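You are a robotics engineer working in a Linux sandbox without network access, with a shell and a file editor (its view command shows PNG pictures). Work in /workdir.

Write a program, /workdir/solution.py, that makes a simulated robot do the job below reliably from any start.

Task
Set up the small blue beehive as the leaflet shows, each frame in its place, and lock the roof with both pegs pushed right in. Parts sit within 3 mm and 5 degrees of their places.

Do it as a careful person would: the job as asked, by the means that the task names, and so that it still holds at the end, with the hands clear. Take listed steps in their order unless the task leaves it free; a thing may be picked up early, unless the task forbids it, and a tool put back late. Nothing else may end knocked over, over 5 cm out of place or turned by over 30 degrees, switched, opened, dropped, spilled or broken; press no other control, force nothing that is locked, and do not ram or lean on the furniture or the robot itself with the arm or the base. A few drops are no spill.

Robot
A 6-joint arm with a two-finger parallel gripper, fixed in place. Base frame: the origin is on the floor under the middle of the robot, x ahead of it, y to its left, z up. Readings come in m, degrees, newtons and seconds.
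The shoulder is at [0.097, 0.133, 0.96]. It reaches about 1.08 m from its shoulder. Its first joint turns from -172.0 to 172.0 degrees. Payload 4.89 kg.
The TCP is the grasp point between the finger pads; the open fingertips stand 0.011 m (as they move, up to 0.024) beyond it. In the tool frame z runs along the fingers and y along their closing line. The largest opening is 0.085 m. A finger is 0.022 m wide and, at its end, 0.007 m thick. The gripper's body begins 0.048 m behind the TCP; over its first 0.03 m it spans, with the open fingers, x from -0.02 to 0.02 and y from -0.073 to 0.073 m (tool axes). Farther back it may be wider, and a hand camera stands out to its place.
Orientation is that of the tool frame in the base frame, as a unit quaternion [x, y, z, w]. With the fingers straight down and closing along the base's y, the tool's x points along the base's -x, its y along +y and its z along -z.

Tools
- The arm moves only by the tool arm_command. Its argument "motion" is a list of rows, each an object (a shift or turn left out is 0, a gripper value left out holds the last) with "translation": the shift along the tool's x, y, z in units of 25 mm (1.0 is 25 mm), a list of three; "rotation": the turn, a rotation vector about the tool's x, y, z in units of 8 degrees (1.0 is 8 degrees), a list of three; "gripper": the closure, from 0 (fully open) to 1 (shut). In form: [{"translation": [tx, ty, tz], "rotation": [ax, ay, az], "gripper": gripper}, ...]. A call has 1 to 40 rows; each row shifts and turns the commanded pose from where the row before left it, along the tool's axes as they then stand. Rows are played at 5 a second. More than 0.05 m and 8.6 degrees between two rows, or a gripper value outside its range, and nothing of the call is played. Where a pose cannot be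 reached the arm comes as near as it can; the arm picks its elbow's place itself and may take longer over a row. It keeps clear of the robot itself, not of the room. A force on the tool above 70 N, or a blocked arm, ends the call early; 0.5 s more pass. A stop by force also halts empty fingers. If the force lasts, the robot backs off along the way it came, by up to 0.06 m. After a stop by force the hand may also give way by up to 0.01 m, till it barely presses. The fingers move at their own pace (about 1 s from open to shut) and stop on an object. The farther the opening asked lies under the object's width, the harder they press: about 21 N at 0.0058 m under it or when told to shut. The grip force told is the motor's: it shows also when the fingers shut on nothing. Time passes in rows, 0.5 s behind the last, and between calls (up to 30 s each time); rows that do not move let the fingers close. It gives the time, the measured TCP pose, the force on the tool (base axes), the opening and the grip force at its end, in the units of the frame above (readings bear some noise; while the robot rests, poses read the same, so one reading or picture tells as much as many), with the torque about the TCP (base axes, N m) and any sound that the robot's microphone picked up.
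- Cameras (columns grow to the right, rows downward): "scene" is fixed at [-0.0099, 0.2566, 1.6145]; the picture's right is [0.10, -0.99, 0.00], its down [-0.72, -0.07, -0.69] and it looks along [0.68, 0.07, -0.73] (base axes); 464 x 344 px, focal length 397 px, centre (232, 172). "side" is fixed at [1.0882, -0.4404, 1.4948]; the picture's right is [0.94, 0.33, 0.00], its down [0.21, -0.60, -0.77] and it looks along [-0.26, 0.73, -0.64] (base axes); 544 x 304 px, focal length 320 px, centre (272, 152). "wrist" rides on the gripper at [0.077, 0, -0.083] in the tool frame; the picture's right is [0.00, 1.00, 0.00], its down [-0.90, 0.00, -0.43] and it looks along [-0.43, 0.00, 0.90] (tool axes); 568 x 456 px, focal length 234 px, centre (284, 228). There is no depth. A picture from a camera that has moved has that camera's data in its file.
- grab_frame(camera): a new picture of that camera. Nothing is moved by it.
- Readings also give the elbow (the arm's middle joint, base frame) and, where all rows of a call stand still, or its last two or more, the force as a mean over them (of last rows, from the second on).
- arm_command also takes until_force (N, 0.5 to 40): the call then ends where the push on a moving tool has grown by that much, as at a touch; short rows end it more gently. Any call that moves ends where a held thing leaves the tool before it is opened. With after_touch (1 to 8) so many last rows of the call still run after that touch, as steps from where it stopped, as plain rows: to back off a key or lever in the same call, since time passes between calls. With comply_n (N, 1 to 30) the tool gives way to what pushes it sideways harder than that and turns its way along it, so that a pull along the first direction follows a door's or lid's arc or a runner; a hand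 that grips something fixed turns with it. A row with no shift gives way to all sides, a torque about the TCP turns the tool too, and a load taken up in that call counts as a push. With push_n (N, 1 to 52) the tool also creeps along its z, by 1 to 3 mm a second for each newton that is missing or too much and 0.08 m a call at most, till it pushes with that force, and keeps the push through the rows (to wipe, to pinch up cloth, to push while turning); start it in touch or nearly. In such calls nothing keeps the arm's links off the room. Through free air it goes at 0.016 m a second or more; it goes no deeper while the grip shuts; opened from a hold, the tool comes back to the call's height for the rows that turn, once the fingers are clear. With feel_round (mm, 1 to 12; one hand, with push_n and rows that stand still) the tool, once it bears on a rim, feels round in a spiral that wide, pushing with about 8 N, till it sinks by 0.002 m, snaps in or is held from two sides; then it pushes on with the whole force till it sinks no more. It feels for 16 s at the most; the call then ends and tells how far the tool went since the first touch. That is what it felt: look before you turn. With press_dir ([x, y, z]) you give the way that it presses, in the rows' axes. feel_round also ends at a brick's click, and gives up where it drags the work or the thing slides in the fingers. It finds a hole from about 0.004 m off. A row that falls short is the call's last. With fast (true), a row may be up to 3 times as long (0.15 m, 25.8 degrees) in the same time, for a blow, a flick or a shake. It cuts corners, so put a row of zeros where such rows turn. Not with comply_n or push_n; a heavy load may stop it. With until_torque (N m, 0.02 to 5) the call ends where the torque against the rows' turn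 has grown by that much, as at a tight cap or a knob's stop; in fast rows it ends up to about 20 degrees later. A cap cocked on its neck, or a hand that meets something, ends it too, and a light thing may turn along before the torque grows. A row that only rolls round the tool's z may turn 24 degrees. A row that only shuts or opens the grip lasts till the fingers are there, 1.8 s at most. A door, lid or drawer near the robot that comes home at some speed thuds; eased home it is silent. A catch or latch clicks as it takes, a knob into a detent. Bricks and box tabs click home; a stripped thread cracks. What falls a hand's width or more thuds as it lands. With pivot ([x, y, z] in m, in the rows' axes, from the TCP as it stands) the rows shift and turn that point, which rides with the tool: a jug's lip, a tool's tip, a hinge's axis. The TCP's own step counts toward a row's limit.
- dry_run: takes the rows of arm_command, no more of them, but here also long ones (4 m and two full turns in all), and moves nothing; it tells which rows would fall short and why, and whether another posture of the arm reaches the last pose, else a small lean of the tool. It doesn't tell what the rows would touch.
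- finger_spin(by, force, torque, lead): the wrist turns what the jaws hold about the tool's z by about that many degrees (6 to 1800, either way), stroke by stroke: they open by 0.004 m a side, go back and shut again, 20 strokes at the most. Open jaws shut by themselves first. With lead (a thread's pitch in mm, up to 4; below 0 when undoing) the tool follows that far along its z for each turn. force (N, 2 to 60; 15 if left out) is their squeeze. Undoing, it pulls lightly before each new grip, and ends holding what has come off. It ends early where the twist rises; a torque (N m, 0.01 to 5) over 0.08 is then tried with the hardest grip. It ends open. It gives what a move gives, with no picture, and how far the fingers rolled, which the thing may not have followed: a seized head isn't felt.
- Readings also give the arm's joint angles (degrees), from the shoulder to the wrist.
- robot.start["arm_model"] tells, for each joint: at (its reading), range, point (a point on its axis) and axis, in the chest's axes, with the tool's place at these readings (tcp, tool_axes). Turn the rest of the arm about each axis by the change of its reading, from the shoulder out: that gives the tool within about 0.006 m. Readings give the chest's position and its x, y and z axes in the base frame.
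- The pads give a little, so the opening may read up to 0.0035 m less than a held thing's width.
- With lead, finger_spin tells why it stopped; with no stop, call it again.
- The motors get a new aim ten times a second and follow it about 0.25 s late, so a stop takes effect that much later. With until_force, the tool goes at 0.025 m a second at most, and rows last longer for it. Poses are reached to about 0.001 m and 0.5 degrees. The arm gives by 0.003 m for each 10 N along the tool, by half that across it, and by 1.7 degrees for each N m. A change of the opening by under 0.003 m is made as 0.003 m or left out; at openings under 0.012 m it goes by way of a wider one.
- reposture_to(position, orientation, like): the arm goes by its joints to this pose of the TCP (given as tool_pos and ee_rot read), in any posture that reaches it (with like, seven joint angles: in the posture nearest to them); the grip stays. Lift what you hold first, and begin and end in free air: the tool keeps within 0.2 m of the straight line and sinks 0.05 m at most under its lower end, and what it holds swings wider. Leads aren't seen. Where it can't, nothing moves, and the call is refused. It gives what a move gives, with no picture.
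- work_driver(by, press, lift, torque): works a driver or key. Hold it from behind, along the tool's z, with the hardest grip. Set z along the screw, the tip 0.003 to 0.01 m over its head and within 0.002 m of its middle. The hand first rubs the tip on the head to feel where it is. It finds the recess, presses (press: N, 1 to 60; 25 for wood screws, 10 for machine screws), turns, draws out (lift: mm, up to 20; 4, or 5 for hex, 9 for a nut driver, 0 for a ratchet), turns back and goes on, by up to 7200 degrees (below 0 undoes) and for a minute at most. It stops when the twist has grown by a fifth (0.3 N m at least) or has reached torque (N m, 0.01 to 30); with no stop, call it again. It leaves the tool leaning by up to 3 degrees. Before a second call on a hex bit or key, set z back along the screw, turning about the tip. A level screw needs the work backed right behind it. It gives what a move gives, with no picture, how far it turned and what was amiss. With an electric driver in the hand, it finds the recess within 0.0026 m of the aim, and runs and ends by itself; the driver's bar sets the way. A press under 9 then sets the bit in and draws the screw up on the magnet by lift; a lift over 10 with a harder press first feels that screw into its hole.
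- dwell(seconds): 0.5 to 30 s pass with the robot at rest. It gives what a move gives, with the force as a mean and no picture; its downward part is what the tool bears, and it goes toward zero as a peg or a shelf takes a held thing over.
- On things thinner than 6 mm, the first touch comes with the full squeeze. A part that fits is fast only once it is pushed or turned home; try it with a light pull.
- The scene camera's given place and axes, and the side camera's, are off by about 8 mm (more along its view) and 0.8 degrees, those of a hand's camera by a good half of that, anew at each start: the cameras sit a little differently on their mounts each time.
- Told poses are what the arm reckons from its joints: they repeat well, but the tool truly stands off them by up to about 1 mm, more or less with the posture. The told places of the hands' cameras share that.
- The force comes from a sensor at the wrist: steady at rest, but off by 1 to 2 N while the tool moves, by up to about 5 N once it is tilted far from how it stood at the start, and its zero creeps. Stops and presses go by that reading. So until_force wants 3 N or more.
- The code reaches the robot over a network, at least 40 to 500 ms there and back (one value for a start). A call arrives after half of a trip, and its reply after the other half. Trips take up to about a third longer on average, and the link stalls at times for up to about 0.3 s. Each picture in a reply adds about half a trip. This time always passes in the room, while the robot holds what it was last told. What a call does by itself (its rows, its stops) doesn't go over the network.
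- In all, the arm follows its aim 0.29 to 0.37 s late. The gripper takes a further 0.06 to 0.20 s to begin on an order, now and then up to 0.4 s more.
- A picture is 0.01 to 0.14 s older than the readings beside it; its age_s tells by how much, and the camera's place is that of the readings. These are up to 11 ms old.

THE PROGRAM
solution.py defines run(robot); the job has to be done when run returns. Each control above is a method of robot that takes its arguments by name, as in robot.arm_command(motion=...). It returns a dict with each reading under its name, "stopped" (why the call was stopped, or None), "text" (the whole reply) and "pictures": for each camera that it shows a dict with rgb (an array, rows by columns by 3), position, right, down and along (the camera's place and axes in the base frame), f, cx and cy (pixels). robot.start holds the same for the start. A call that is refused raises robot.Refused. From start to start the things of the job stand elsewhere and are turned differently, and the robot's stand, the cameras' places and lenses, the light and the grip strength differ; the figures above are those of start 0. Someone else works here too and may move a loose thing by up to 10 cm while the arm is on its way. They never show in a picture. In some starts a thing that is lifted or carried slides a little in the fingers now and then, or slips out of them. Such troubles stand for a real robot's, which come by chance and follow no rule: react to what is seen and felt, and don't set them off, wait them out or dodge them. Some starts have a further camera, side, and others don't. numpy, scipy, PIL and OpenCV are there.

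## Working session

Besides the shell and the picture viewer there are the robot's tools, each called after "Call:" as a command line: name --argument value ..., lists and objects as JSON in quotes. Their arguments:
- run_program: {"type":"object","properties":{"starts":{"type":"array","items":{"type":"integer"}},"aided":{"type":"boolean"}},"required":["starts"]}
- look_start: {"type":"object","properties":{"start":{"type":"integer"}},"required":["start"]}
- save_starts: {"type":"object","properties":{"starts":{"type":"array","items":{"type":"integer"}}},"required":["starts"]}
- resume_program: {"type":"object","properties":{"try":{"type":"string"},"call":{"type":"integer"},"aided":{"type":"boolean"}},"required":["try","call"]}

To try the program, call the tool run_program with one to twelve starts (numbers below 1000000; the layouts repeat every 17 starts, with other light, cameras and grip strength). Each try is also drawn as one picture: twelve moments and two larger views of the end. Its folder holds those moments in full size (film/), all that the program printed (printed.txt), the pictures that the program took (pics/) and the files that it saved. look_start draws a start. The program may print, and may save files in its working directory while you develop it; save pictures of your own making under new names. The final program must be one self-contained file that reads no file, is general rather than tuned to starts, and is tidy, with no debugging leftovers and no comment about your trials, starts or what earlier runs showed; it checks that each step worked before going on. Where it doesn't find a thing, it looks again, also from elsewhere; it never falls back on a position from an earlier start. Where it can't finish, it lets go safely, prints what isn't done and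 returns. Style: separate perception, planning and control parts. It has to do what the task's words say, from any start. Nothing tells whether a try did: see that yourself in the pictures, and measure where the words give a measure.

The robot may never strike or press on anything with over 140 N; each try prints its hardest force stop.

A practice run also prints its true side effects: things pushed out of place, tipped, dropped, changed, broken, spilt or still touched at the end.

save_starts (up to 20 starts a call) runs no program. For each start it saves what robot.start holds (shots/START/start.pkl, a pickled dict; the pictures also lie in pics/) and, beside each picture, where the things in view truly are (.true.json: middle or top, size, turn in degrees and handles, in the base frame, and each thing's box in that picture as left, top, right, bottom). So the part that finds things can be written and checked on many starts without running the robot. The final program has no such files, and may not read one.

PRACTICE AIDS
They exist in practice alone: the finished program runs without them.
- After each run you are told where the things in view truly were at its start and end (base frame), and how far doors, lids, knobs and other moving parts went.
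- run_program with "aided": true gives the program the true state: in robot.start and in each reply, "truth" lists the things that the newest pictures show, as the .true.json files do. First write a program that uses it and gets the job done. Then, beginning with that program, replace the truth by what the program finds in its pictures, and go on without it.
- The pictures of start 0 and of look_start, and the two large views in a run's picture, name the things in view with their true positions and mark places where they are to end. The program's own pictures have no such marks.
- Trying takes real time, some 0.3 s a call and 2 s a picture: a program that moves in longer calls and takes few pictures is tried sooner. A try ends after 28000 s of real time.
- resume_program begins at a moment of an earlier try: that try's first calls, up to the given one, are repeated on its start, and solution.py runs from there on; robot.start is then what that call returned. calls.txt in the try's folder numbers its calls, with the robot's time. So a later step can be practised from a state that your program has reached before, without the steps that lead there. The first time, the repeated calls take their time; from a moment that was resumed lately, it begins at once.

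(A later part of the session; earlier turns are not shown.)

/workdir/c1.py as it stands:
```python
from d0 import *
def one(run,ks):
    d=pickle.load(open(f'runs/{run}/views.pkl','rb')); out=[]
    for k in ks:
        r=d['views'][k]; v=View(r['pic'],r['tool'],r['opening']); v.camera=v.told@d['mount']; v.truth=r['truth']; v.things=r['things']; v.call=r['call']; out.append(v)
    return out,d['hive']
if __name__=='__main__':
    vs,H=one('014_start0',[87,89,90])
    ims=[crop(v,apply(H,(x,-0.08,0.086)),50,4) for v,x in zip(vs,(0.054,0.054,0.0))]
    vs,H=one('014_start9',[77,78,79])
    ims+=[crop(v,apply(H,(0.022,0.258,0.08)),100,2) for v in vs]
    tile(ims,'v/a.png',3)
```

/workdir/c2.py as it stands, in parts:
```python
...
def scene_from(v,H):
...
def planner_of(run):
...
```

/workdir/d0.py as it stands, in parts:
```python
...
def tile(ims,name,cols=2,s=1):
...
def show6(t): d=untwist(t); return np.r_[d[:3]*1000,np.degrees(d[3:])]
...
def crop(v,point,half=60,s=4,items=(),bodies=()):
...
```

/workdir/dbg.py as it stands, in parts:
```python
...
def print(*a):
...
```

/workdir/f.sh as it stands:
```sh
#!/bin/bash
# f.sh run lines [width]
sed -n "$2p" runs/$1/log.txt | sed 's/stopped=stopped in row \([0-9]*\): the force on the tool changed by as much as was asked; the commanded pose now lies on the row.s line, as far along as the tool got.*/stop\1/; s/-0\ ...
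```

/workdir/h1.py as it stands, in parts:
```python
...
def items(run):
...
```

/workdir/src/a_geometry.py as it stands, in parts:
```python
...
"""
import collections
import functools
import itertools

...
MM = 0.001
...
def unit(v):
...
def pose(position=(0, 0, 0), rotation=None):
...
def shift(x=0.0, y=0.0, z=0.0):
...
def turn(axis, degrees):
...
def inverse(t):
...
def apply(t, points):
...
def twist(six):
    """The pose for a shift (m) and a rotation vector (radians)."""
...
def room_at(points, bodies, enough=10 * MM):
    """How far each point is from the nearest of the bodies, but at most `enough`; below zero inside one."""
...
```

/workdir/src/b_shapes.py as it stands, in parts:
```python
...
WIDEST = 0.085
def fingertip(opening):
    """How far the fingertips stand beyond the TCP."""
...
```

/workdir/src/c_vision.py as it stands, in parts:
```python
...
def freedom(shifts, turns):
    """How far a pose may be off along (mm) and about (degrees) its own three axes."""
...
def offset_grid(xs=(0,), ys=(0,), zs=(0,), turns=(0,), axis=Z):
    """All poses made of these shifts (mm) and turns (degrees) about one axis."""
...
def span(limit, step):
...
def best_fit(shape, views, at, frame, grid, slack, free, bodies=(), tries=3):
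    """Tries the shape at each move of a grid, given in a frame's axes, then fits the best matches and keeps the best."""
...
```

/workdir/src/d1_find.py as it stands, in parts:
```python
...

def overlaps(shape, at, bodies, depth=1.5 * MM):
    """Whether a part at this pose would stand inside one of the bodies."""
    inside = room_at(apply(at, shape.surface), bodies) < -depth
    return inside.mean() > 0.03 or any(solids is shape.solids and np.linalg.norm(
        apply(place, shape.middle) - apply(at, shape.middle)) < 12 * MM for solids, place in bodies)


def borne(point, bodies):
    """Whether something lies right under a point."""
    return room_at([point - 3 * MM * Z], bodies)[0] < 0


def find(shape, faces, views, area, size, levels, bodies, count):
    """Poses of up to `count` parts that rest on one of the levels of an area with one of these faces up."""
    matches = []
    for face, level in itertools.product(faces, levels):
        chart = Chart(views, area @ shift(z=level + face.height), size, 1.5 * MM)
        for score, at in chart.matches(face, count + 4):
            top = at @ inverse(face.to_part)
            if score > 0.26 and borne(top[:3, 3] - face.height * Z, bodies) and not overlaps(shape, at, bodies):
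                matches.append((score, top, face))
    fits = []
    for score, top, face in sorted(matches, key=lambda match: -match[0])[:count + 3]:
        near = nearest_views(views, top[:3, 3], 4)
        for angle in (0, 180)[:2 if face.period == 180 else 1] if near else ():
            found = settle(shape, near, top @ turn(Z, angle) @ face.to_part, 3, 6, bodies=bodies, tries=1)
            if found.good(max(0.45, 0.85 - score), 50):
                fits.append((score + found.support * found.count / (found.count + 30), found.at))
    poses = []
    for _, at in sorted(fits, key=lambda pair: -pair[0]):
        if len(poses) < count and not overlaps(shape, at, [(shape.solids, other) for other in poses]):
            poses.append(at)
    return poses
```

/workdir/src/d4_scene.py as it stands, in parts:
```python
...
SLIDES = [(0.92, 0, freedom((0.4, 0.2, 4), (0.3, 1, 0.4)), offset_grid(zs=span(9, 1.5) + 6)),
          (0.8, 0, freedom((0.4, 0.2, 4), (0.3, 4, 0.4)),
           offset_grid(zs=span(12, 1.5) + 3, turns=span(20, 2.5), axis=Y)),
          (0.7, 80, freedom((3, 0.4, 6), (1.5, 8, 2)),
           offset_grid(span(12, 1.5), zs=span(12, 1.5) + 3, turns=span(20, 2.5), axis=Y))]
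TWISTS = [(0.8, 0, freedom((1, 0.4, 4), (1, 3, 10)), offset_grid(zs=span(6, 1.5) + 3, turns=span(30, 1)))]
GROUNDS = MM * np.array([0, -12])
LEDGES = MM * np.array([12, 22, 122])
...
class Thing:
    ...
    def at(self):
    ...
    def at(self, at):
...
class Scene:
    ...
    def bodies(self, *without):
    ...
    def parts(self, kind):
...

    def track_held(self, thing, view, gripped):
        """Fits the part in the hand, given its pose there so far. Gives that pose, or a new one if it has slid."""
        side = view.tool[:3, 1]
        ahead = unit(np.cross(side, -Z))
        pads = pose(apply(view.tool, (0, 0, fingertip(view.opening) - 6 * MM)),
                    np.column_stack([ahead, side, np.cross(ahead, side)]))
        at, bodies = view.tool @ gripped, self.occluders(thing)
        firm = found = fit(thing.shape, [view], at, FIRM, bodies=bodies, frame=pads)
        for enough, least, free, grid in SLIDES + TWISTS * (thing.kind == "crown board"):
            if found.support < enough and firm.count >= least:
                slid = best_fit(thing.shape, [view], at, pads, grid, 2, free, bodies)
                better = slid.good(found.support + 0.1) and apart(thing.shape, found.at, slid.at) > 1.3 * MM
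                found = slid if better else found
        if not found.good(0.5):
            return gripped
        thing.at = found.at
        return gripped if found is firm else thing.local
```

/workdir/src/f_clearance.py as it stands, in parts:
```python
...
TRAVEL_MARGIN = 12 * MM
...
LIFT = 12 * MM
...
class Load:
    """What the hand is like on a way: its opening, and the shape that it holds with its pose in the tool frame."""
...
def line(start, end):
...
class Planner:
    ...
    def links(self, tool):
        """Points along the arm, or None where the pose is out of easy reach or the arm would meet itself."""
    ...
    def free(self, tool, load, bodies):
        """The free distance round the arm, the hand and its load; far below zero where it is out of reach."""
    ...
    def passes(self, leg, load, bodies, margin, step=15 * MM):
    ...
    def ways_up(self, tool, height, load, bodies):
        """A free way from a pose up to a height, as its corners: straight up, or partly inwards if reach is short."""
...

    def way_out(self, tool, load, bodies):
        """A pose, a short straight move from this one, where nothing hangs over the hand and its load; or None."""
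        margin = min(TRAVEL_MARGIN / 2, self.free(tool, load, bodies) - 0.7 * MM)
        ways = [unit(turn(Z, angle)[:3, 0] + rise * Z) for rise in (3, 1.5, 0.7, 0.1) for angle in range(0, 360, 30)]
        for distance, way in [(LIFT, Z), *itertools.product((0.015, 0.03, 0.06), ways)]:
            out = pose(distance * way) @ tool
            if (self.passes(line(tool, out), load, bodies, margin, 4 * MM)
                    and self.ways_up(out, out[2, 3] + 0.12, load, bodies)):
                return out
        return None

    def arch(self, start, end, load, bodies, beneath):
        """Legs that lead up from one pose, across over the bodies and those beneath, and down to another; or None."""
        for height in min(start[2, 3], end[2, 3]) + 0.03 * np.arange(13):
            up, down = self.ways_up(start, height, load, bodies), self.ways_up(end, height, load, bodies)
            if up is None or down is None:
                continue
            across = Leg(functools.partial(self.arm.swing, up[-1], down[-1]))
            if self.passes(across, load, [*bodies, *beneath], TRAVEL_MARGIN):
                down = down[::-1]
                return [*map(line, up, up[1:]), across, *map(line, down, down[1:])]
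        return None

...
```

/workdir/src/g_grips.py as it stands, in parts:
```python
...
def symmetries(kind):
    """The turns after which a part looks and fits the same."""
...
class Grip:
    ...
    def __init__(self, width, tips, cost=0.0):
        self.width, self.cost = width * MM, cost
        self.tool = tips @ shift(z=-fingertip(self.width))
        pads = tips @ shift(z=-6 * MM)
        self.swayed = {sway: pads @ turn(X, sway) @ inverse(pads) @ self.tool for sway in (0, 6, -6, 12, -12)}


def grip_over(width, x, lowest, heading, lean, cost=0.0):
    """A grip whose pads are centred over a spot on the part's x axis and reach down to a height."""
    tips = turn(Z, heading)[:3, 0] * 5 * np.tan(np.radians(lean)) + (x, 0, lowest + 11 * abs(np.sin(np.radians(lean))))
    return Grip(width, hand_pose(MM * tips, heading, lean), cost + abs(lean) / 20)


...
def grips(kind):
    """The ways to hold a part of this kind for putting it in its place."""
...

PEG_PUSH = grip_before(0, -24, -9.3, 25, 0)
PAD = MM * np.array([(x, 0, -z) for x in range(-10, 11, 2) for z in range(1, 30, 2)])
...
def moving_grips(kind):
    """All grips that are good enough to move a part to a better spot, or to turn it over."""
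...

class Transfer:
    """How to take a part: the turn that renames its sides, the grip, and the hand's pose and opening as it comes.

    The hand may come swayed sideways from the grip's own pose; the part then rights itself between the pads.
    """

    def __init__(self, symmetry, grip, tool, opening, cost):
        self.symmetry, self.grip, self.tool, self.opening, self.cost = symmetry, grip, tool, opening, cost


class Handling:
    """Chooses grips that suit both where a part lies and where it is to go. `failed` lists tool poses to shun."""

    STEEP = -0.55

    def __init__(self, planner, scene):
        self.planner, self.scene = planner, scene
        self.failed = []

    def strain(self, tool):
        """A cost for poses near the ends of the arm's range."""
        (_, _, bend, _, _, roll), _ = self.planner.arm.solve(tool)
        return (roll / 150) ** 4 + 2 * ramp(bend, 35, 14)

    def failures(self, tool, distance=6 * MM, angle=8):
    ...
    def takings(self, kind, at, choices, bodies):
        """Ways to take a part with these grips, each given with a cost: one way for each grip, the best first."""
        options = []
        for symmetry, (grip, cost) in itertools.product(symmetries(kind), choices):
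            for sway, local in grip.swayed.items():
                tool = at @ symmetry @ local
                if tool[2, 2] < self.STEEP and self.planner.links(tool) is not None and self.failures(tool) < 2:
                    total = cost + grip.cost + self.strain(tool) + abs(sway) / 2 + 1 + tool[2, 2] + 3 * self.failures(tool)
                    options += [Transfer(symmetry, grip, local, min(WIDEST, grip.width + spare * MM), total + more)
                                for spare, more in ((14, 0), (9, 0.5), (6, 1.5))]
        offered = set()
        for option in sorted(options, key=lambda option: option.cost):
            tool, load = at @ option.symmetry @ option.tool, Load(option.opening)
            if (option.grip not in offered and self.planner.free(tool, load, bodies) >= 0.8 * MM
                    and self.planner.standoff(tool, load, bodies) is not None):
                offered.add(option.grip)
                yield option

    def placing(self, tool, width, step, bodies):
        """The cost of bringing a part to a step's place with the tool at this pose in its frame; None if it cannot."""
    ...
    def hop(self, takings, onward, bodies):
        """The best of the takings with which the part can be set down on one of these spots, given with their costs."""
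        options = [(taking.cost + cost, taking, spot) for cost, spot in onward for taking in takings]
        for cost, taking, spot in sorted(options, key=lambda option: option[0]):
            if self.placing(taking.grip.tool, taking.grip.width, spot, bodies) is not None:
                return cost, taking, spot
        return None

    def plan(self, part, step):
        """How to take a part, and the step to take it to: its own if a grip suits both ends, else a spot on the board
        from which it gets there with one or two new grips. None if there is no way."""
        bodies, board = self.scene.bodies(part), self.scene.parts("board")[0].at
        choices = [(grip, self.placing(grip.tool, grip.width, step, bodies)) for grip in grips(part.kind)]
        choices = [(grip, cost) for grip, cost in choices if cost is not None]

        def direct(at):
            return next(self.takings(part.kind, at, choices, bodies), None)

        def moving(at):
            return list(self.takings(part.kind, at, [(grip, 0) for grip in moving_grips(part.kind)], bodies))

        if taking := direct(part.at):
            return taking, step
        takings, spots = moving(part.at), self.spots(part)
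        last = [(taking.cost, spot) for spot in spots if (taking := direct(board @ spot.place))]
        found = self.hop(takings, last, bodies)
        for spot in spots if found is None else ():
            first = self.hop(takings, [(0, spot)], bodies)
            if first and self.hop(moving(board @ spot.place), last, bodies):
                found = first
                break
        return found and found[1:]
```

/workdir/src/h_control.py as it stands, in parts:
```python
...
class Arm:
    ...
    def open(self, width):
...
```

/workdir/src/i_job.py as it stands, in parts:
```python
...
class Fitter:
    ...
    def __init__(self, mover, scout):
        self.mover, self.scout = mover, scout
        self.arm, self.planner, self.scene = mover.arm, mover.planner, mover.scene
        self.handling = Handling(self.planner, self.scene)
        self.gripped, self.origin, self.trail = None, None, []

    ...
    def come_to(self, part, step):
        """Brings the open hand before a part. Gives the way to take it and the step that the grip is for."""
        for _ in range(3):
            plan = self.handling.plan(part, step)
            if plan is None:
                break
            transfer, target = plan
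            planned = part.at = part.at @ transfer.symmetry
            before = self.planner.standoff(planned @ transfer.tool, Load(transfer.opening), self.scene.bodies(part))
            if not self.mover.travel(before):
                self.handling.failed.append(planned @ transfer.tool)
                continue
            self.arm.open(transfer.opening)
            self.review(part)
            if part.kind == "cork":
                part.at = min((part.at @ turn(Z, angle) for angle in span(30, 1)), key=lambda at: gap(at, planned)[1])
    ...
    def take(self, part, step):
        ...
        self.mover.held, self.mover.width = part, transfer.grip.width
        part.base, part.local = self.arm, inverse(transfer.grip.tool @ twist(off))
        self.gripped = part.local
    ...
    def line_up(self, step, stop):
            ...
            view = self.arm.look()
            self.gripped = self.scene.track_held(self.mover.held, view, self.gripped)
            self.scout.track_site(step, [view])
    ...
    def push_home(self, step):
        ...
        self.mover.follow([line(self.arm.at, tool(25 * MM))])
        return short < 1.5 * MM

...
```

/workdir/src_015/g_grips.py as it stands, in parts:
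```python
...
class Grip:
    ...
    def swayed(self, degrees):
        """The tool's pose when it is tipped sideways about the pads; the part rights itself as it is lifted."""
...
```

```bash
cd /workdir && ./f.sh 019_start41 '2,14' 150;  grep -n "" runs/019_start41/log.txt | grep "FAILED\|!!\|feel False" | head -24 | cut -c1-120; tail -12 runs/019_start41/log.txt | cut -c1-250; python sm.py 019 48 47 | head -60
```

```text
== gate in its guides #32 t=66
   plan gate in its guides z1.0 cost 0.1 w48 open62 at [298.1 -140.4 -0.2 0 0 -1.1]
   track gate v[16] True d=[0.2 -0.1 0.1 0 0 -0.1] 0.86/87
   #37 feel True left=[-0.2 0.1 1.2 0.1 -0.1 0.1] F=[-0.6 -0.5  0.6] M=[ 0.06 -0.07  0.03]
   track gate v[17] True d=[-0.2 0.2 -0.4 0 0 -0.1] 0.90/86
   #39 feel True left=[-0.7 0.1 1.0 0.1 -0.1 0.2] F=[ 0.  -0.8  0.3] M=[0.1  0.02 0.06]
   track gate v[18] True d=[0.3 0.2 0.2 0 0 0.1] 1.00/86
   #41 shut 48.1
   #42 feel True left=[-0.1 0 0 0 0 0.0] F=[ 0.2 -1.  -0.7] M=[0.14 0.01 0.04]
   #44 shut 0.0
DROP gate row 3 of 24 w 0.0
!! gate in its guides: the gate slipped out
   recover held=gate holds=False part [ 299. -141.   98.]
---
13:!! gate in its guides: the gate slipped out
29:   #81 feel False left=[10.6 -0.5 27.7 0.2 0.1 0.2] F=[ 0.5 -0.5  0.2] M=[0.09 0.08 0.09]
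30:   slide_in gate (0, 0, 0) FAILED
34:   #85 feel False left=[10.9 -0.5 27.3 0.1 0.2 0.1] F=[-0.1 -0.8  0.7] M=[ 0.1  -0.02  0.04]
35:   slide_in gate (0, 0, 0) FAILED
39:   #89 feel False left=[11.6 -0.7 27.2 0.2 0.1 0.2] F=[ 0.  -0.6  1.1] M=[0.05 0.01 0.04]
40:   slide_in gate (1, 0, 0) FAILED
44:   #93 feel False left=[12.8 -0.1 34.6 0.2 0.1 0.2] F=[-0.4 -1.5 -0.4] M=[0.1  0.1  0.08]
45:   slide_in gate (-1, 0, 0) FAILED
49:   #97 feel False left=[11.1 -0.4 27.4 0.2 0.2 0.3] F=[ 0.5 -0.7  0.7] M=[0.14 0.02 0.07]
50:   slide_in gate (0, 1, 0) FAILED
54:   #101 feel False left=[11.4 -0.3 27.6 0.2 0.2 0.2] F=[-0.1 -0.7  0. ] M=[0.08 0.03 0.06]
55:   slide_in gate (0, -1, 0) FAILED
59:   #105 feel False left=[10.9 -0.8 27.5 0.3 0.1 0.5] F=[-3.5 -2.5  0.6] M=[0.11 0.01 0.22]
60:   slide_in gate (0, 0, 1) FAILED
64:   #109 feel False left=[12.0 -0.1 27.2 -0.2 0.1 -0.1] F=[ 0.4 -1.   0.2] M=[0.14 0.02 0.06]
65:   slide_in gate (0, 0, -1) FAILED
69:   #113 feel False left=[12.3 -0.1 26.8 -0.1 0.2 -0.0] F=[ 0.9 -0.1  1.4] M=[0.03 0.1  0.06]
70:   slide_in gate (2, 0, 0) FAILED
74:   #117 feel False left=[13.2 -0.0 36.8 0.1 0.0 0.3] F=[-2.6 -2.9 -0.7] M=[ 0.11 -0.02  0.13]
75:   slide_in gate (-2, 0, 0) FAILED
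76:!! gate in its guides: the gate does not go in
82:   #125 feel False left=[3.8 -0.5 6.3 0.0 -0.1 0.0] F=[ 1.1 -1.4  0.7] M=[0.21 0.15 0.1 ]
100:   #150 feel False left=[1.1 -0.0 5.4 0.2 -0.1 -0.3] F=[ 1.  -0.9  0.3] M=[0.12 0.14 0.09]
   #187 feel True left=[0.6 0.4 1.1 0.2 0.3 -0.1] F=[ 0.2 -0.5  0.3] M=[0.07 0.03 0.03]
   track honey frame v[62] True d=[-0.1 0.3 -0.2 -0.0 -0.0 0.0] 1.00/154
   #189 shut 22.0
   #190 stopped=stopped in row 7: the force on the tool changed by as much as was asked; the commanded pose now lies on the row's line, as far along as the tool got F=[ 2.  -1.1 -0.1] M=[ 0.06  0.16 -0.01] w=0.022 {}
   #190 feel False left=[-0.6 5.6 -1.2 -0.8 -0.2 0.1] F=[ 2.  -1.1 -0.1] M=[ 0.06  0.16 -0.01]
   #191 stopped=stopped in row 5: the held thing left the tool; the commanded pose is now the measured one F=[ 0.4 -0.2  0.3] M=[ 0.04  0.06 -0.01] w=0.0 {}
   #192 shut 0.0
DROP honey frame row 6 of 31 w 0.0
!! honey frame in slot 4: the honey frame slipped out
   recover held=honey frame holds=False part [-328.   33.  118.]
   #194 follow False left=[1.7 -1.8 -57.1 -0.4 -0.2 -0.0]
!! gave up (the arm did not get through); not done: honey frame in slot 4, wax frame in slot 2, wax frame in slot 3, feeder in slot 5, crown board on the hive, cork in the round hole, queen cage in the slot, roof on the hive, left peg in, right peg i
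##### runs/019_start47
97 DROP feeder row 16 of 29 w 0.0
98 !! feeder in slot 5: the feeder slipped out
100 stray feeder v45-49 near [-84.  35.] [-169.   25.   41.] tilt 85
101 refit feeder v45-52 True d=[0 0 0 0 0 0] 0.92/1252 0.92/1254
103 plan None
104 refit feeder v53-55 True d=[0 0 0 0 0 0] 0.94/470 0.94/471
105 !! feeder in slot 5: the hand cannot get at the feeder
108 plan None
109 refit feeder v59-61 True d=[0 0 0 0 0 0] 0.93/469 0.93/470
110 !! feeder in slot 5: the hand cannot get at the feeder
113 plan None
114 refit feeder v65-67 True d=[0 0 0 0 0 0] 0.94/472 0.94/472
115 !! feeder in slot 5: the hand cannot get at the feeder
118 plan None
119 refit feeder v71-73 True d=[0 0 0 0 0 0] 0.95/473 0.95/472
120 !! feeder in slot 5: the hand cannot get at the feeder
123 plan None
124 refit feeder v77-79 True d=[0 0 0 0 0 0] 0.94/472 0.94/472
125 !! feeder in slot 5: the hand cannot get at the feeder
128 plan None
129 refit feeder v83-85 True d=[0 0 0 0 0 0] 0.93/469 0.92/469
130 !! feeder in slot 5: the hand cannot get at the feeder
133 plan None
134 refit feeder v89-91 True d=[0 0 0 0 0 0] 0.94/471 0.93/471
135 !! feeder in slot 5: the hand cannot get at the feeder
136 !! gave up (too many tries); not done: feeder in slot 5, crown board on the hive, cork in the round hole, queen cage in the slot, 
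##### runs/019_start48
29 DROP honey frame row 10 of 20 w 0.0
30 !! honey frame in slot 1: the honey frame slipped out
32 stray honey frame v24-28 near [-171.   23.] [-204.   28.   61.] tilt 1
33 refit honey frame v24-31 True d=[0 0 -2 2 -1 -180] 0.76/1379 0.82/1360
35 plan honey frame in slot 1 z1 cost 9 w22 open36 at [-204 28 101 0 0 -2]
51 !! honey frame in slot 1: the honey frame met something on its way
58 let_go False off=[0 0 0 0 0 -0]
61 plan honey frame in slot 1 z1 cost 9 w22 open36 at [-205 27 101 0 0 -2]
75 !! honey frame in slot 1: the honey frame met something on its way
82 let_go False off=[0 0 0 0 0 -0]
85 plan honey frame in slot 1 z1 cost 9 w22 open36 at [-206 26 101 0 0 -2]
99 !! honey frame in slot 1: the honey frame met something on its way
106 let_go False off=[-1 0 0 0 0 0]
109 plan honey frame in slot 1 z1 cost 9 w22 open36 at [-208 25 101 0 0 -2]
121 !! honey frame in slot 1: the honey frame met something on its way
128 let_go False off=[-2 0 0 0 0 0]
131 plan honey frame in slot 1 z1 cost 3 w22 open36 at [-320 29 97 0 0 0]
145 let_go True off=[0 0 0 0 0 0]
169 !! wax frame in slot 2: the wax frame is not where it was
171 plan wax frame in slot 2 z1 cost 1 w22 open28 at [-132 45 84 -2 0 168]
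180 DROP wax frame row 16 of 17 w 0.0
181 !! wax frame in slot 2: the wax frame slipped out
183 stray wax frame v91-95 near [-36.  -1.] [-34.  -3.  71.] tilt 4
184 refit wax frame v91-98 True d=[0 -1 -2 3 2 -0] 0.64/1123 0.75/1120
188 plan wax frame in slot 3 z1 cost 0 w22 open36 at [-366 29 97 0 0 0]
197 DROP wax frame row 20 of 31 w 0.0
198 !! wax frame in slot 3: the wax frame slipped out
200 stray wax frame v105-109 near [-90.  23.] [-183.   33.   12.] tilt 89
201 refit wax frame v105-112 True d=[1 0 0 0 0 -0] 0.69/1589 0.75/1477
203 plan None
204 refit wax frame v113-115 True d=[0 0 0 0 0 -0] 0.78/563 0.79/528
205 !! wax frame in slot 3: the hand cannot get at the wax frame
```

```bash
cd /workdir && ./f.sh 019_start41 '14,29;76,104' 150; ./f.sh 019_start48 '35,51' 150; cat > t6.py <<'E'
from c2 import *
ims=[]
for run,ks,p in (('019_start41',[30,31],(0,-72,50)),('019_start48',[29,36],None),('019_start47',[50,51],(-169,25,41)),('019_start48',[110,111],(-183,33,12))):
    vs,H=one(run,ks)
    for v in vs:
        ims.append(crop(v,apply(H,MM*np.array(p)) if p else apply(v.tool,(0,0,0.05)),130,1))
tile(ims,'v/a.png',4,1.2)
E
python t6.py
```

```text
---
   plan honey frame in slot 1 z1.0 cost 9.0 w22 open36 at [-204.9 28.5 101.5 0.1 0.2 -2.2]
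   track honey frame v[32] True d=[0.4 0.3 0 0 0 0.0] 0.69/259 0.68/259 0.68/259 0.69/259
   #84 feel True left=[-0.7 1.5 1.4 0.1 -0.1 -0.1] F=[-1.5  0.3  0.1] M=[-0.05 -0.2   0.03]
   track honey frame v[33] True d=[-0.2 -0.6 0.1 0 0 0] 0.69/242 0.70/242 0.64/246 0.70/242
   #86 feel True left=[-0.7 0.8 0.4 0.1 -0.1 0] F=[-1.4  0.1  0.3] M=[ 0.   -0.18  0.02]
   track honey frame v[34] True d=[-0.1 0 0.1 0 0 0.0] 0.64/246 0.65/246 0.55/247 0.64/246 0.69/254
   #88 shut 23.2
   #89 feel True left=[-0.3 0.1 0.5 0 0 0.0] F=[-1.  -0.2 -1.5] M=[ 0.03 -0.14  0.02]
   track_held honey frame v35 SLID [0.7 0.6 -2.0 0.9 0.9 0] d=[0.7 0.6 -2.0 0.9 0.9 0] 0.51/164 0.55/161 0.60/160 0.62/168 0.59/161 0.51/166 0.58/161 
   track hive v[35] True d=[-0.8 0 0.6 0 0 0] 0.82/790
   track_held honey frame v36 firm d=[0 0 -0.1 0 0 0.0] 0.76/168 0.74/170 0.75/170 0.74/170 0.74/170 0.75/170 0.74/168
   track hive v[36] True d=[0.3 -0.1 0.1 0 0 0.1] 0.81/755
   #94 feel False left=[-1.1 1.1 60.5 0.1 0.2 -0.3] F=[ 0.   0.4 -0.2] M=[-0.04  0.    0.01]
   #95 feel False left=[-0.9 1.1 60.5 -0.1 0.3 -0.3] F=[ 0.1 -0.5  0.8] M=[ 0.11 -0.07  0.  ]
!! honey frame in slot 1: the honey frame met something on its way
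---sed: -e expression #1, char 6: unknown command: ';'
```

View /workdir/v/a.png

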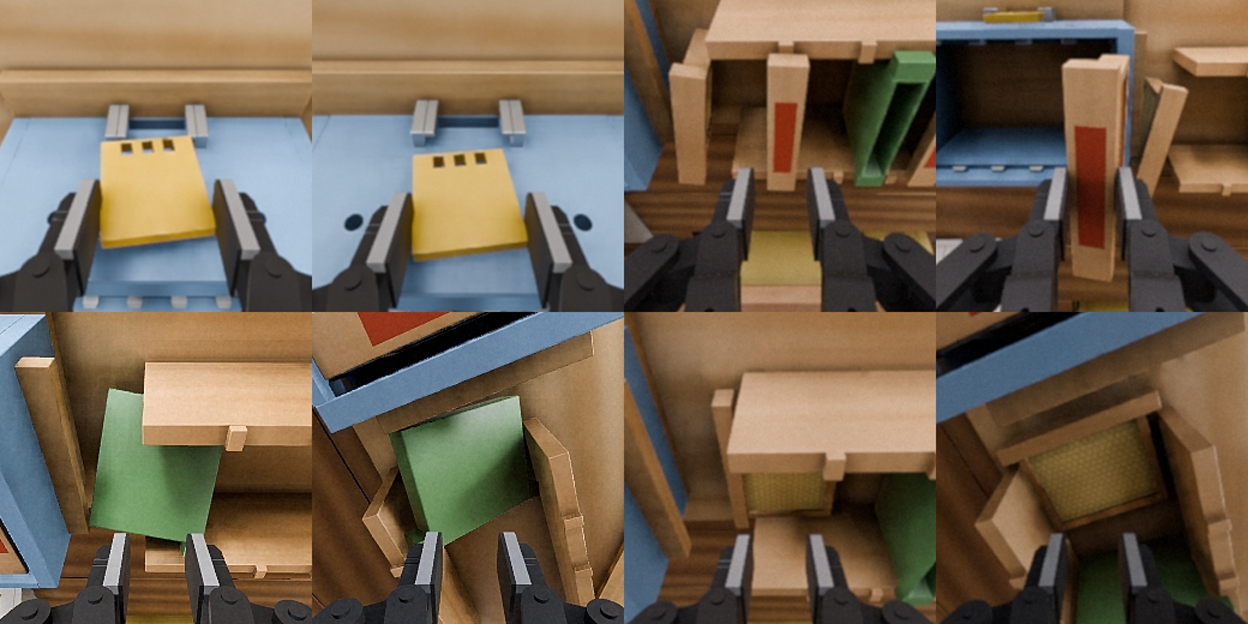

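```bash
cd /workdir && ./f.sh 019_start41 '14,28' 150;  ./f.sh 019_start41 '76,99' 150; sed -n '/^def frame_shape/,/^def gate_shape/p;/^def rack_shape/,/^def holder/p' src/b_shapes.py; cat > t5.py <<'E'
from c2 import *
vs,H=one('019_start41',[62]); v=vs[0]; sc=scene_from(v,H); pl=planner_of('019_start41')
part=min(sc.parts('honey frame'),key=lambda p:np.linalg.norm(p.middle-v.tool[:3,3]))
load=Load(0.022,part.shape,inverse(v.tool)@part.at); t=time.time()
print(show6(inverse(H)@part.at))
for z in (0,4,8,12,20,40,60,80,100,130):
    tool=shift(z=z*MM)@v.tool
    print(z,[(t.kind,round(1000*float(pl.free(tool,load,[(t.shape.solids,t.at)])),1)) for t in sc.things if t is not part and pl.free(tool,load,[(t.shape.solids,t.at)])<0.015])
o=pl.way_out(v.tool,load,sc.bodies(part)); print(o is not None and H[:3,:3].T@(o-v.tool)[:3,3]*1000,time.time()-t)
E
python t5.py
```

```text
   recover held=gate holds=False part [ 299. -141.   98.]
   stray gate v[19, 20, 21, 22, 23] near [ 299. -141.] [ 295. -141.   35.] tilt 50
   refit gate v[19, 20, 21, 22, 23, 24, 25, 26, 27] True d=[0.4 0.2 -0.5 0 0 0.0] 0.87/1283 0.86/1283 0.81/1322 0.81/1322 0.86/1283 0.86/1283 0.75/132
== gate in its guides #66 t=171
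   plan gate in its guides z1.0 cost 3.3 w48 open62 at [315.4 -141.4 17.8 76.3 -1.2 -162.4]
   track gate v[28] True d=[0.3 -0.3 -0.6 -0.2 0 -0.1] 0.89/120
   #72 feel True left=[0 0.5 -1.0 0.1 0 -0.1] F=[ 1.1 -1.3  1.5] M=[0.19 0.25 0.07]
   track gate v[29] True d=[-0.1 -0.1 -0.5 -0.9 0 -0.7] 0.99/119
   #74 shut 49.6
   #75 feel True left=[0.3 0.1 -1.0 0.2 0.1 0.2] F=[ 1.2 -1.4  0.4] M=[0.19 0.17 0.09]
   track_held gate v30 firm d=[0 0 0 0 0 0.0] 0.36/165 0.34/164 0.35/166 0.11/167 0.33/164 0.39/165 0.36/164 0.35/167 0.36/164
   track hive v[30] True d=[0.2 -0.1 0.1 0 0 0] 0.80/471
   track_held gate v31 firm d=[0 0 0 0 0 0.0] 0.35/165 0.32/165 0.33/166 0.17/163 0.32/164 0.34/164 0.33/165 0.40/161 0.34/157
   track hive v[31] True d=[-0.1 0.2 -0.4 0 0 0] 0.73/505
---
!! gate in its guides: the gate does not go in
   recover held=gate holds=True part [  0. -71.  74.]
   #119 feel True left=[0.9 -0.5 -0.4 -0.1 0.1 -0.1] F=[ 0.1  0.  -0.8] M=[0.03 0.01 0.03]
   #120 feel True left=[0.7 0.4 -0.4 0.3 0.3 -0.1] F=[ 0.2 -0.2 -0.3] M=[0.05 0.03 0.04]
   track_held gate v41 firm d=[0 0 0 0 0 0.0] 0.27/153 0.31/153 0.27/154 0.02/161 0.29/152 0.29/153 0.28/151 0.32/173 0.36/170
   #125 feel False left=[3.8 -0.5 6.3 0 -0.1 0.0] F=[ 1.1 -1.4  0.7] M=[0.21 0.15 0.1 ]
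   track gate v[42] True d=[1.9 -1.0 0 0 0 -2.0] 0.90/174
   let_go False off=[1.9 -1.0 0 0 0 -2.0]
== gate in its guides #128 t=284
   track hive v[43, 44, 45] True d=[-0.3 0.7 0 0 0 -0.1] 0.80/2168
   plan gate in its guides z1.0 cost 0.1 w48 open62 at [60.9 -167.5 -0.4 0 0.1 -46.9]
   track gate v[46] True d=[-0.2 -0.3 0.1 0 0 -0.5] 0.87/174
   #139 feel True left=[0.3 0.2 0.7 0 -0.2 -0.2] F=[ 0.4 -1.1  0.7] M=[0.17 0.09 0.09]
   track gate v[47] True d=[-0.1 0.6 -0.4 0 0 -0.5] 0.83/150
   #141 feel True left=[-0.1 0.3 1.3 0 -0.2 -0.1] F=[ 0.5 -0.8  0.5] M=[0.14 0.1  0.06]
   track gate v[48] True d=[-0.1 0 -0.2 0 0 -0.7] 0.87/150
   #143 shut 48.1
   #144 feel True left=[-0.1 -0.4 0 0 0 0.0] F=[ 1.  -0.5 -0.2] M=[0.08 0.12 0.01]
   track_held gate v49 firm d=[0.1 0.4 0.5 0.1 0 0.0] 1.00/145
   track hive v[49] True d=[0.1 -0.4 0.2 0 0 0.0] 0.82/466
   track_held gate v50 firm d=[0 -0.1 -0.3 0 0 0] 0.84/145 0.84/145 0.84/149 0.40/153
   track hive v[50] True d=[0.1 0 -0.3 0 0 0] 0.83/508
---
def frame_shape(kind):
    """Origin in the middle of the top; y along the top bar."""
    shape = Shape(3)
    if kind == "feeder":
        shape.block((-11, 11), (-60, 60), (-12, 0), skip=("-z",), tag="bar")
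        shape.block((-11, 11), (-48, 48), (-85, -12), skip=("+z",), tag="body")
        shape.outline(rectangle(8, 45, -1), Z, "mark")
    else:
        shape.block((-11, 11), (-60, 60), (-12, 0), tag="bar")
        shape.block((-9, 9), (-48, 48), (-85, -12), skip=("+z",), tag="body")
    if kind == "honey":
        shape.outline(rectangle(7, 35, 0), Z, "mark")
    return shape.finish()


def rack_shape():
def rack_shape():
    """The rack that the frames come in. Origin under its middle; x along the row of frames."""
    """The rack that the frames come in. Origin under its middle; x along the row of frames."""
    shape = Shape(4)
    shape = Shape(4)
    for side in (-1, 1):
    for side in (-1, 1):
        shape.block((-115, 115), sorted((side * 55, side * 67)), (0, 85), skip=("-z",))
        shape.block((-115, 115), sorted((side * 55, side * 67)), (0, 85), skip=("-z",))
        shape.solids.append(box((-75, 75), (side * 55, side * 67), (85, 90)))
        shape.solids.append(box((-75, 75), (side * 55, side * 67), (85, 90)))
    return shape.finish()
    return shape.finish()




def board_shape():
def board_shape():
    """The board that the kit is laid out on. Origin in the middle of its top."""
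    """The board that the kit is laid out on. Origin in the middle of its top."""
    shape = Shape(8)
    shape = Shape(8)
    shape.block((-420, 420), (-165, 165), (-12, 0), skip=("-z",))
    shape.block((-420, 420), (-165, 165), (-12, 0), skip=("-z",))
    return shape.finish()
    return shape.finish()




def gate_shape():
def gate_shape():
    shape = Shape(2)
    shape.block((-24, 24), (-4, 4), (0, 52), tag="plate")
    for side, x in itertools.product((-1, 1), (-11, 0, 11)):
        corners = np.array([(x + dx, 4 * side, z) for dx, z in ((-3, 2), (3, 2), (3, 10), (-3, 10))])
        shape.outline(corners, side * Y, "hole", Shape.FINE)
    return shape.finish()


def holder_shape():
[-320.65   29.33   97.18   -0.09    0.02   -0.  ]
0 [('board', 11.7), ('feeder', 9.7), ('wax frame', 10.2), ('rack', -0.5)]
4 [('feeder', 10.5), ('wax frame', 11.1), ('rack', -1.5)]
8 [('feeder', 12.6), ('wax frame', 13.2), ('rack', 2.5)]
12 [('rack', 6.5)]
20 [('rack', 6.6)]
40 [('rack', 6.6)]
60 [('rack', 6.6)]
80 [('rack', 6.8)]
100 []
130 []
[-14.42   3.86   1.49] 0.36496829986572266
```

```bash
cd /workdir && python - <<'E'
s=open('src/f_clearance.py').read()
a=s.index('    def way_out(self'); b=s.index('    def arch')
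s=s[:a]+'''    def way_out(self, tool, load, bodies):
        """A pose, a short straight move from this one, where nothing hangs over the hand and its load; or None."""
        margin = min(TRAVEL_MARGIN / 2, self.free(tool, load, bodies) - 0.7 * MM)
        out = shift(z=LIFT) @ tool
        if self.free(out, load, bodies) >= margin and self.ways_up(out, out[2, 3] + 0.08, load, bodies):
            return out
        ways = [unit(turn(Z, angle)[:3, 0] + rise * Z) for rise in (3, 1.5, 0.7, 0.1) for angle in range(0, 360, 30)]
        for distance, way in itertools.product((0.015, 0.03, 0.06), ways):
            out = pose(distance * way) @ tool
            if (self.passes(line(tool, out), load, bodies, margin, 4 * MM)
                    and self.ways_up(out, out[2, 3] + 0.08, load, bodies)):
                return out
        return None

'''+s[b:]
open('src/f_clearance.py','w').write(s)

s=open('src/d1_find.py').read()
a=s.index('def overlaps('); b=s.index('def borne')
s=s[:a]+'''def overlaps(shape, at, bodies, depth=1.5 * MM):
    """Whether a part at this pose would stand inside one of the bodies."""
    cores = [solid.middle for solid in shape.solids]
    return (np.mean(room_at(apply(at, shape.surface), bodies) < -depth) > 0.03
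            or room_at(apply(at, cores), bodies).min() < -depth - 1.5 * MM)


'''+s[b:]
s=s.replace("not overlaps(shape, at, [(shape.solids, other) for other in poses])","not overlaps(shape, at, bodies + [(shape.solids, other) for other in poses])")
open('src/d1_find.py','w').write(s)
E
grep -n "def room_at" -A12 src/*.py; sed -n '/^def holder_shape/,$p' src/b_shapes.py | head -90; cat > t5.py <<'E'
from c2 import *
vs,H=one('019_start47',[56]); v=vs[0]; sc=scene_from(v,H); pl=planner_of('019_start47'); hd=Handling(pl,sc)
part=sc.parts('feeder')[0]; print(show6(inverse(H)@part.at)); print((inverse(H)@part.at)[:3,:3]); bodies=sc.bodies(part); t=time.time()
tk=list(hd.takings(part.kind,part.at,[(g,0) for g in moving_grips(part.kind)],bodies)); print(len(tk),len(moving_grips(part.kind)),time.time()-t)
r=[]
for g in moving_grips(part.kind):
  for sym in symmetries(part.kind):
    for sw,loc in g.swayed.items():
        tool=part.at@sym@loc
        if tool[2,2]<-0.55:
            f=[(round(1000*float(pl.free(tool,Load(g.width+0.006),[b])),1),n) for b,n in zip(bodies[2:],[t.kind for t in sc.things if t is not part])]
            r.append((min(f),sw,(apply(inverse(H),tool[:3,3])*1000).round(),(inverse(H)@tool)[:3,2]))
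for x in sorted(r,key=lambda x:-x[0][0])[:6]: print(x)
E
python t5.py
```

```text
src/a_geometry.py:277:def room_at(points, bodies, enough=10 * MM):
src/a_geometry.py-278-    """How far each point is from the nearest of the bodies, but at most `enough`; below zero inside one."""
src/a_geometry.py-279-    room = np.full(len(points), enough)
src/a_geometry.py-280-    for solids, at in bodies:
src/a_geometry.py-281-        local = apply(inverse(at), points)
src/a_geometry.py-282-        for solid in solids:
src/a_geometry.py-283-            near = ((local > solid.low - enough) & (local < solid.high + enough)).all(1)
src/a_geometry.py-284-            room[near] = np.minimum(room[near], solid.distance(local[near]))
src/a_geometry.py-285-    return room
src/a_geometry.py-286-
src/a_geometry.py-287-
src/a_geometry.py-288-def apart(shape, one, other):
src/a_geometry.py-289-    """How far a part moves at most between two poses."""
def holder_shape():
    """The stand that the gate comes in, in the gate's frame. It also has a socket for the queen cage."""
    shape = Shape(3)
    shape.block((-29, 71), (-26, 26), (0, 22), skip=("-z", "+x"))
    shape.solids = [box((-29, 71), (-26, -4.5), (0, 22)), box((-29, 71), (4.5, 26), (0, 22)),
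                    box((-29, -25), (-26, 26), (0, 22)), box((25, 71), (-26, 26), (0, 22))]
    shape.block((71, 106), (-26, 26), (0, 40), skip=("-z",))
    shape.outline(rectangle(6, 16.2, 40, 89), Z, "socket")
    return shape.finish()


def crown_shape():
    shape = Shape(2.5)
    shape.block((-102, 102), (-67, 67), (5, 11), skip=("-z",), tag="board")
    shape.outline(rectangle(6, 16, 11, -18), Z, "slot")
    shape.ring((72, 0, 11), Z, 10.5, tag="hole")
    shape.rod((23, 0, 17.5), (23, 0, 28.5), 10, (9.7, 9.7), "knob")
    shape.solids += [box((17, 29), (-6, 6), (11, 18)), box((-89, 89), (-60, 60), (0, 5))]
    return shape.finish()


def cork_shape():
    shape = Shape(2)
    shape.rod((0, 0, 9), (0, 0, 23), 14, (13.8, 13), "head")
    shape.rod((0, 0, 0), (0, 0, 9), 9.3, (8.5, None), "stub")
    return shape.finish()


def cork_section():
    """The outline that the cork shows from above when it lies on its side."""
    shape = Shape(2)
    shape.solids = cork_shape().solids
    shape.outline(np.array([(x * side, 0, z) for side in (1, -1)
                            for x, z in ((8.5, 0), (9.3, 9), (14, 9), (14, 23))[::side]]), Y)
    return shape.finish()


def cage_shape():
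    shape = Shape(2)
    shape.block((-8, 8), (-18, 18), (40, 54), tag="head", inset=0.8)
    shape.block((-5, 5), (-15, 15), (0, 40), skip=("+z",), tag="body")
    return shape.finish()


def peg_shape():
    """Origin on the axis, where the pin leaves the head; y along the pin."""
    shape = Shape(1.5)
    shape.block((-8, 8), (-24, 0), (-8, 8), tag="head", inset=1.5)
    shape.rod((0, 0, 0), (0, 18, 0), 3.7, (None, None), "pin")
    shape.ring((0, 21, 0), Y, 2, True, "pin")
    shape.solids.append(box((-2, 2), (18, 21), (-2, 2)))
    return shape.finish()


def roof_shape():
    shape = Shape(4)
    shape.block((-110, 110), (-75, 75), (0, 78), skip=("+z",), tag="wall")
    shape.solids.append(Solid(MM * np.array([(x, y, z) for x in (-114, 114)
                                             for y, z in ((-81, 78), (81, 78), (0, 100))])))
    for side in (-1, 1):
        slope = (0, side * 22, 81)
        shape.edge((-114, side * 81, 78), (114, side * 81, 78), slope, -Z, tag="top")
        for end in (-1, 1):
            shape.edge((end * 114, side * 81, 78), (end * 114, 0, 100), slope, end * X, tag="top")
        shape.ring((side * 54, -75, 11), -Y, 4.5, tag="front")
    shape.ring((0, -75, 50), -Y, 18, tag="front")
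    shape.block((-50, 50), (-8, 8), (98, 118), tag="handle", inset=1.5)
    return shape.finish()


WIDEST = 0.085


def fingertip(opening):
    """How far the fingertips stand beyond the TCP."""
    return -0.0329 + np.sqrt(0.0571 ** 2 - (opening / 2 - 0.006) ** 2)


@functools.cache
def hand_solids(millimetres):
    """The gripper at an opening, in the tool frame: pad, bracket and two links for each finger, then the palm."""
    half, tip = millimetres / 2, fingertip(millimetres * MM) / MM
    solids = []
    for side in (-1, 1):
        for corners in (
                [(11, half, tip), (11, half + 7, tip), (11, half, tip - 38), (11, half + 7, tip - 38)],
                [(7.5, half + 7, tip - 5), (7.5, half + 14, tip - 7), (7.5, half + 7, tip - 45), (7.5, half + 15, tip - 45)],
                [(20, half + 2, tip - 46), (20, half + 7, tip - 41), (20, half + 14, tip - 45), (20, 5, -80), (20, 20, -84)],
                [(14, half + 7, tip - 45), (14, half + 25, tip - 44), (14, half + 31, tip - 52), (14, 20, -88),
                 (14, 56 + 0.4 * half, -88)]):
[-210.78   31.28   44.55 -101.09  -24.73  104.29]
[[ 0.03 -0.17 -0.99]
 [ 0.59 -0.79  0.15]
 [-0.8  -0.59  0.08]]
0 458 3.2411608695983887
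((0.1, 'rack'), -12, array([-153.,   65.,   76.]), array([-0.55, -0.51, -0.66]))
((-0.1, 'rack'), -12, array([-152.,   67.,   77.]), array([-0.55, -0.51, -0.66]))
((-1.6, 'rack'), -12, array([-155.,   67.,   77.]), array([-0.4 , -0.58, -0.7 ]))
((-2.3, 'rack'), 12, array([-155.,   67.,   77.]), array([-0.4 , -0.58, -0.7 ]))
((-3.1, 'rack'), 12, array([-155.,   65.,   76.]), array([-0.4 , -0.58, -0.7 ]))
((-3.1, 'rack'), -12, array([-155.,   65.,   76.]), array([-0.4 , -0.58, -0.7 ]))
```

```bash
cd /workdir && sed -n 1,40p src/a_geometry.py && python - <<'E'
s=open('src/g_grips.py').read()
a=s.index('        pads = tips @ shift(z=-6 * MM)'); b=s.index('def grip_over')
s=s[:a]+'''        self.square = self

    def swayed(self, angle):
        """This grip with the hand tipped sideways. The part may stay wedged so, or come square between the pads."""
        grip, pads = copy.copy(self), shift(z=fingertip(self.width) - 6 * MM)
        grip.tool = self.tool @ pads @ turn(X, angle) @ inverse(pads)
        grip.width, grip.cost = self.width + abs(angle) / 8 * MM, self.cost + abs(angle) / 2
        return grip


'''+s[b:]
a=s.index('class Transfer'); b=s.index('class Handling')
s=s[:a]+'''class Taking:
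    """How to take a part: the turn that renames its sides, the grip, and the hand's opening as it comes."""

    def __init__(self, symmetry, grip, opening, cost):
        self.symmetry, self.grip, self.opening, self.cost = symmetry, grip, opening, cost


'''+s[b:]
a=s.index('            for sway, local in grip.swayed.items():'); b=s.index('        offered = set()')
s=s[:a]+'''            tool = at @ symmetry @ grip.tool
            if tool[2, 2] < STEEP and self.planner.links(tool) is not None and self.failures(tool) < 2:
                total = cost + grip.cost + self.strain(tool) + 1 + tool[2, 2] + 3 * self.failures(tool)
                options += [Taking(symmetry, grip, min(WIDEST, grip.width + spare * MM), total + more)
                            for spare, more in ((14, 0), (9, 0.5), (6, 1.5))]
'''+s[b:]
s=s.replace("at @ option.symmetry @ option.tool","at @ option.symmetry @ option.grip.tool")
s=s.replace("    STEEP = -0.55\n\n","").replace("self.STEEP","STEEP")
s=s.replace("PEG_PUSH = grip_before","STEEP = -0.55\nPEG_PUSH = grip_before")
a=s.index('        choices = [(grip, self.placing(grip.tool'); 
s=s[:a]+'''
        @functools.cache
        def suitable(sways):
            choices = [(grip, self.placing(grip.tool, grip.width, step, bodies))
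                       for grip in swayed(grips(part.kind), sways)]
            return [(grip, cost) for grip, cost in choices if cost is not None]

        def direct(at, sways=(0,)):
            return next(self.takings(part.kind, at, suitable(sways), bodies), None)

        def moving(at, sways=(0,)):
            choices = [(grip, 0) for grip in swayed(moving_grips(part.kind), sways)]
            return list(self.takings(part.kind, at, choices, bodies))

        for sways in ((0,), (6, -6, 12, -12)):
            if taking := direct(part.at, sways):
                return taking, step
            takings, spots = moving(part.at, sways), self.spots(part)
            last = [(taking.cost, spot) for spot in spots if (taking := direct(board @ spot.place))]
            if found := self.hop(takings, last, bodies):
                return found
            for spot in spots:
                found = self.hop(takings, [(0, spot)], bodies)
                if found and self.hop(moving(board @ spot.place), last, bodies):
                    return found
        return None
'''
s=s.replace('''                return cost, taking, spot
''','''                return taking, spot
''').replace("        for cost, taking, spot in sorted(options","        for _, taking, spot in sorted(options")
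s=s.replace('''class Taking:''','''def swayed(choices, angles):
    return [grip.swayed(angle) for grip in choices for angle in angles]


class Taking:''')
open('src/g_grips.py','w').write(s)

s=open('src/i_job.py').read()
s=s.replace("transfer.tool","transfer.grip.tool").replace("transfer","taking")
s=s.replace('''        self.mover.held, self.mover.width = part, taking.grip.width
        part.base, part.local = self.arm, inverse(taking.grip.tool @ twist(off))
''','''        square = taking.grip.square
        self.wedged = self.arm.opening > square.width + 0.4 * MM
        self.mover.held, self.mover.width = part, max(square.width, self.arm.opening)
        part.base, part.local = self.arm, inverse((taking.grip if self.wedged else square).tool @ twist(off))
''')
s=s.replace("track_held(self.mover.held, view, self.gripped)","track_held(self.mover.held, view, self.gripped, self.wedged)")
s=s.replace("self.gripped, self.origin, self.trail = None, None, []","self.gripped, self.wedged, self.origin, self.trail = None, False, None, []")
s=s.replace("return short < 1.5 * MM","return short < 2.5 * MM")
open('src/i_job.py','w').write(s)

s=open('src/d4_scene.py').read()
s=s.replace('''GROUNDS = ''','''WEDGES = [(0.85, 0, freedom((1, 1.5, 3), (5, 2, 5)), offset_grid(zs=span(3, 1.5), turns=span(14, 1), axis=axis))
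          for axis in (X, Z)]
GROUNDS = ''',1)
s=s.replace("def track_held(self, thing, view, gripped):","def track_held(self, thing, view, gripped, wedged):")
s=s.replace('in SLIDES + TWISTS * (thing.kind == "crown board"):','in WEDGES * wedged + SLIDES + TWISTS * (thing.kind == "crown board"):')
s=s.replace("best_fit(thing.shape, [view], at, pads,","best_fit(thing.shape, [view], at, pads,")
open('src/d4_scene.py','w').write(s)
s=open('src/a_geometry.py').read()
s=s.replace("import collections\n","import collections\nimport copy\n")
open('src/a_geometry.py','w').write(s)
E
grep -n "def offset_grid" -A8 src/c_vision.py; grep -n "def best_fit" -A22 src/c_vision.py; grep -n "import" src/a_geometry.py
```

```text
"""Sets up the small beehive as its leaflet shows and locks the roof with two pegs.

Parts of the program:
  geometry    poses and convex solids
  shapes      the measures of the kit's parts and of the hand
  perception  finds the parts in pictures and fits their shapes to the edges seen
  planning    reach, clearance, and the choice of grips and viewpoints
  control     arm and gripper moves, each checked against the readings
  job         the leaflet's steps, in their order

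Lengths are in metres, angles in degrees, and poses are 4 x 4 matrices.
"""
import collections
import functools
import itertools

import cv2
import numpy as np
from scipy.optimize import least_squares
from scipy.spatial import ConvexHull, cKDTree
from scipy.spatial.transform import Rotation

# ======================================================================================
# Geometry
# ======================================================================================

MM = 0.001
X, Y, Z = np.eye(3)


def unit(v):
    v = np.asarray(v, float)
    return v / np.maximum(np.linalg.norm(v, axis=-1, keepdims=True), 1e-12)


def pose(position=(0, 0, 0), rotation=None):
    out = np.eye(4)
    out[:3, 3] = position
    if rotation is not None:
        out[:3, :3] = rotation
275:def offset_grid(xs=(0,), ys=(0,), zs=(0,), turns=(0,), axis=Z):
276-    """All poses made of these shifts (mm) and turns (degrees) about one axis."""
277-    shifts = MM * np.array(list(itertools.product(xs, ys, zs)), float)
278-    grid = np.repeat(np.array([turn(axis, angle) for angle in turns]), len(shifts), 0)
279-    grid[:, :3, 3] = np.tile(shifts, (len(turns), 1))
280-    return grid
281-
282-
283-def span(limit, step):
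287:def best_fit(shape, views, at, frame, grid, slack, free, bodies=(), tries=3):
288-    """Tries the shape at each move of a grid, given in a frame's axes, then fits the best matches and keeps the best."""
289-    in_frame = inverse(frame) @ at
290-    offsets = inverse(in_frame) @ grid @ in_frame
291-    scores = edge_scores(shape, views, at, offsets, slack, bodies)
292-    pixel = min(np.linalg.norm(view.eye - apply(at, shape.middle)) / view.focal for view in views)
293-    marks = shape.points[::max(1, len(shape.points) // 12)]
294-    places = np.einsum("kij,nj->kni", offsets[:, :3, :3], marks) + offsets[:, None, :3, 3]
295-    fits = []
296-    while len(fits) < tries and scores.max() >= 0:
297-        best = scores.argmax()
298-        fits.append(fit(shape, views, at @ offsets[best], free, (slack + 2.5, 3, 2, 1.5, 1.5), bodies,
299-                        frame @ grid[best]))
300-        scores[np.linalg.norm(places - places[best], axis=2).max(1) < (2 * slack + 2) * pixel] = -1
301-    return max(fits, key=lambda found: found.support)
302-
303-
304-def settle(shape, views, at, shift_mm, turn_degrees, free=STANDING, bodies=(), tries=3):
305-    """Searches round the rough pose of a part that rests on something level, and fits it there."""
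306-    frame = pose(apply(at, shape.middle))
307-    pixel = min(np.linalg.norm(view.eye - frame[:3, 3]) / view.focal for view in views) / MM
308-    step = max(1.5 * pixel, shift_mm / 10)
309-    radius = np.linalg.norm((apply(at, shape.points) - frame[:3, 3])[:, :2], axis=1).max() / MM
13:import collections
14:import copy
15:import functools
16:import itertools
18:import cv2
19:import numpy as np
20:from scipy.optimize import least_squares
21:from scipy.spatial import ConvexHull, cKDTree
22:from scipy.spatial.transform import Rotation
```

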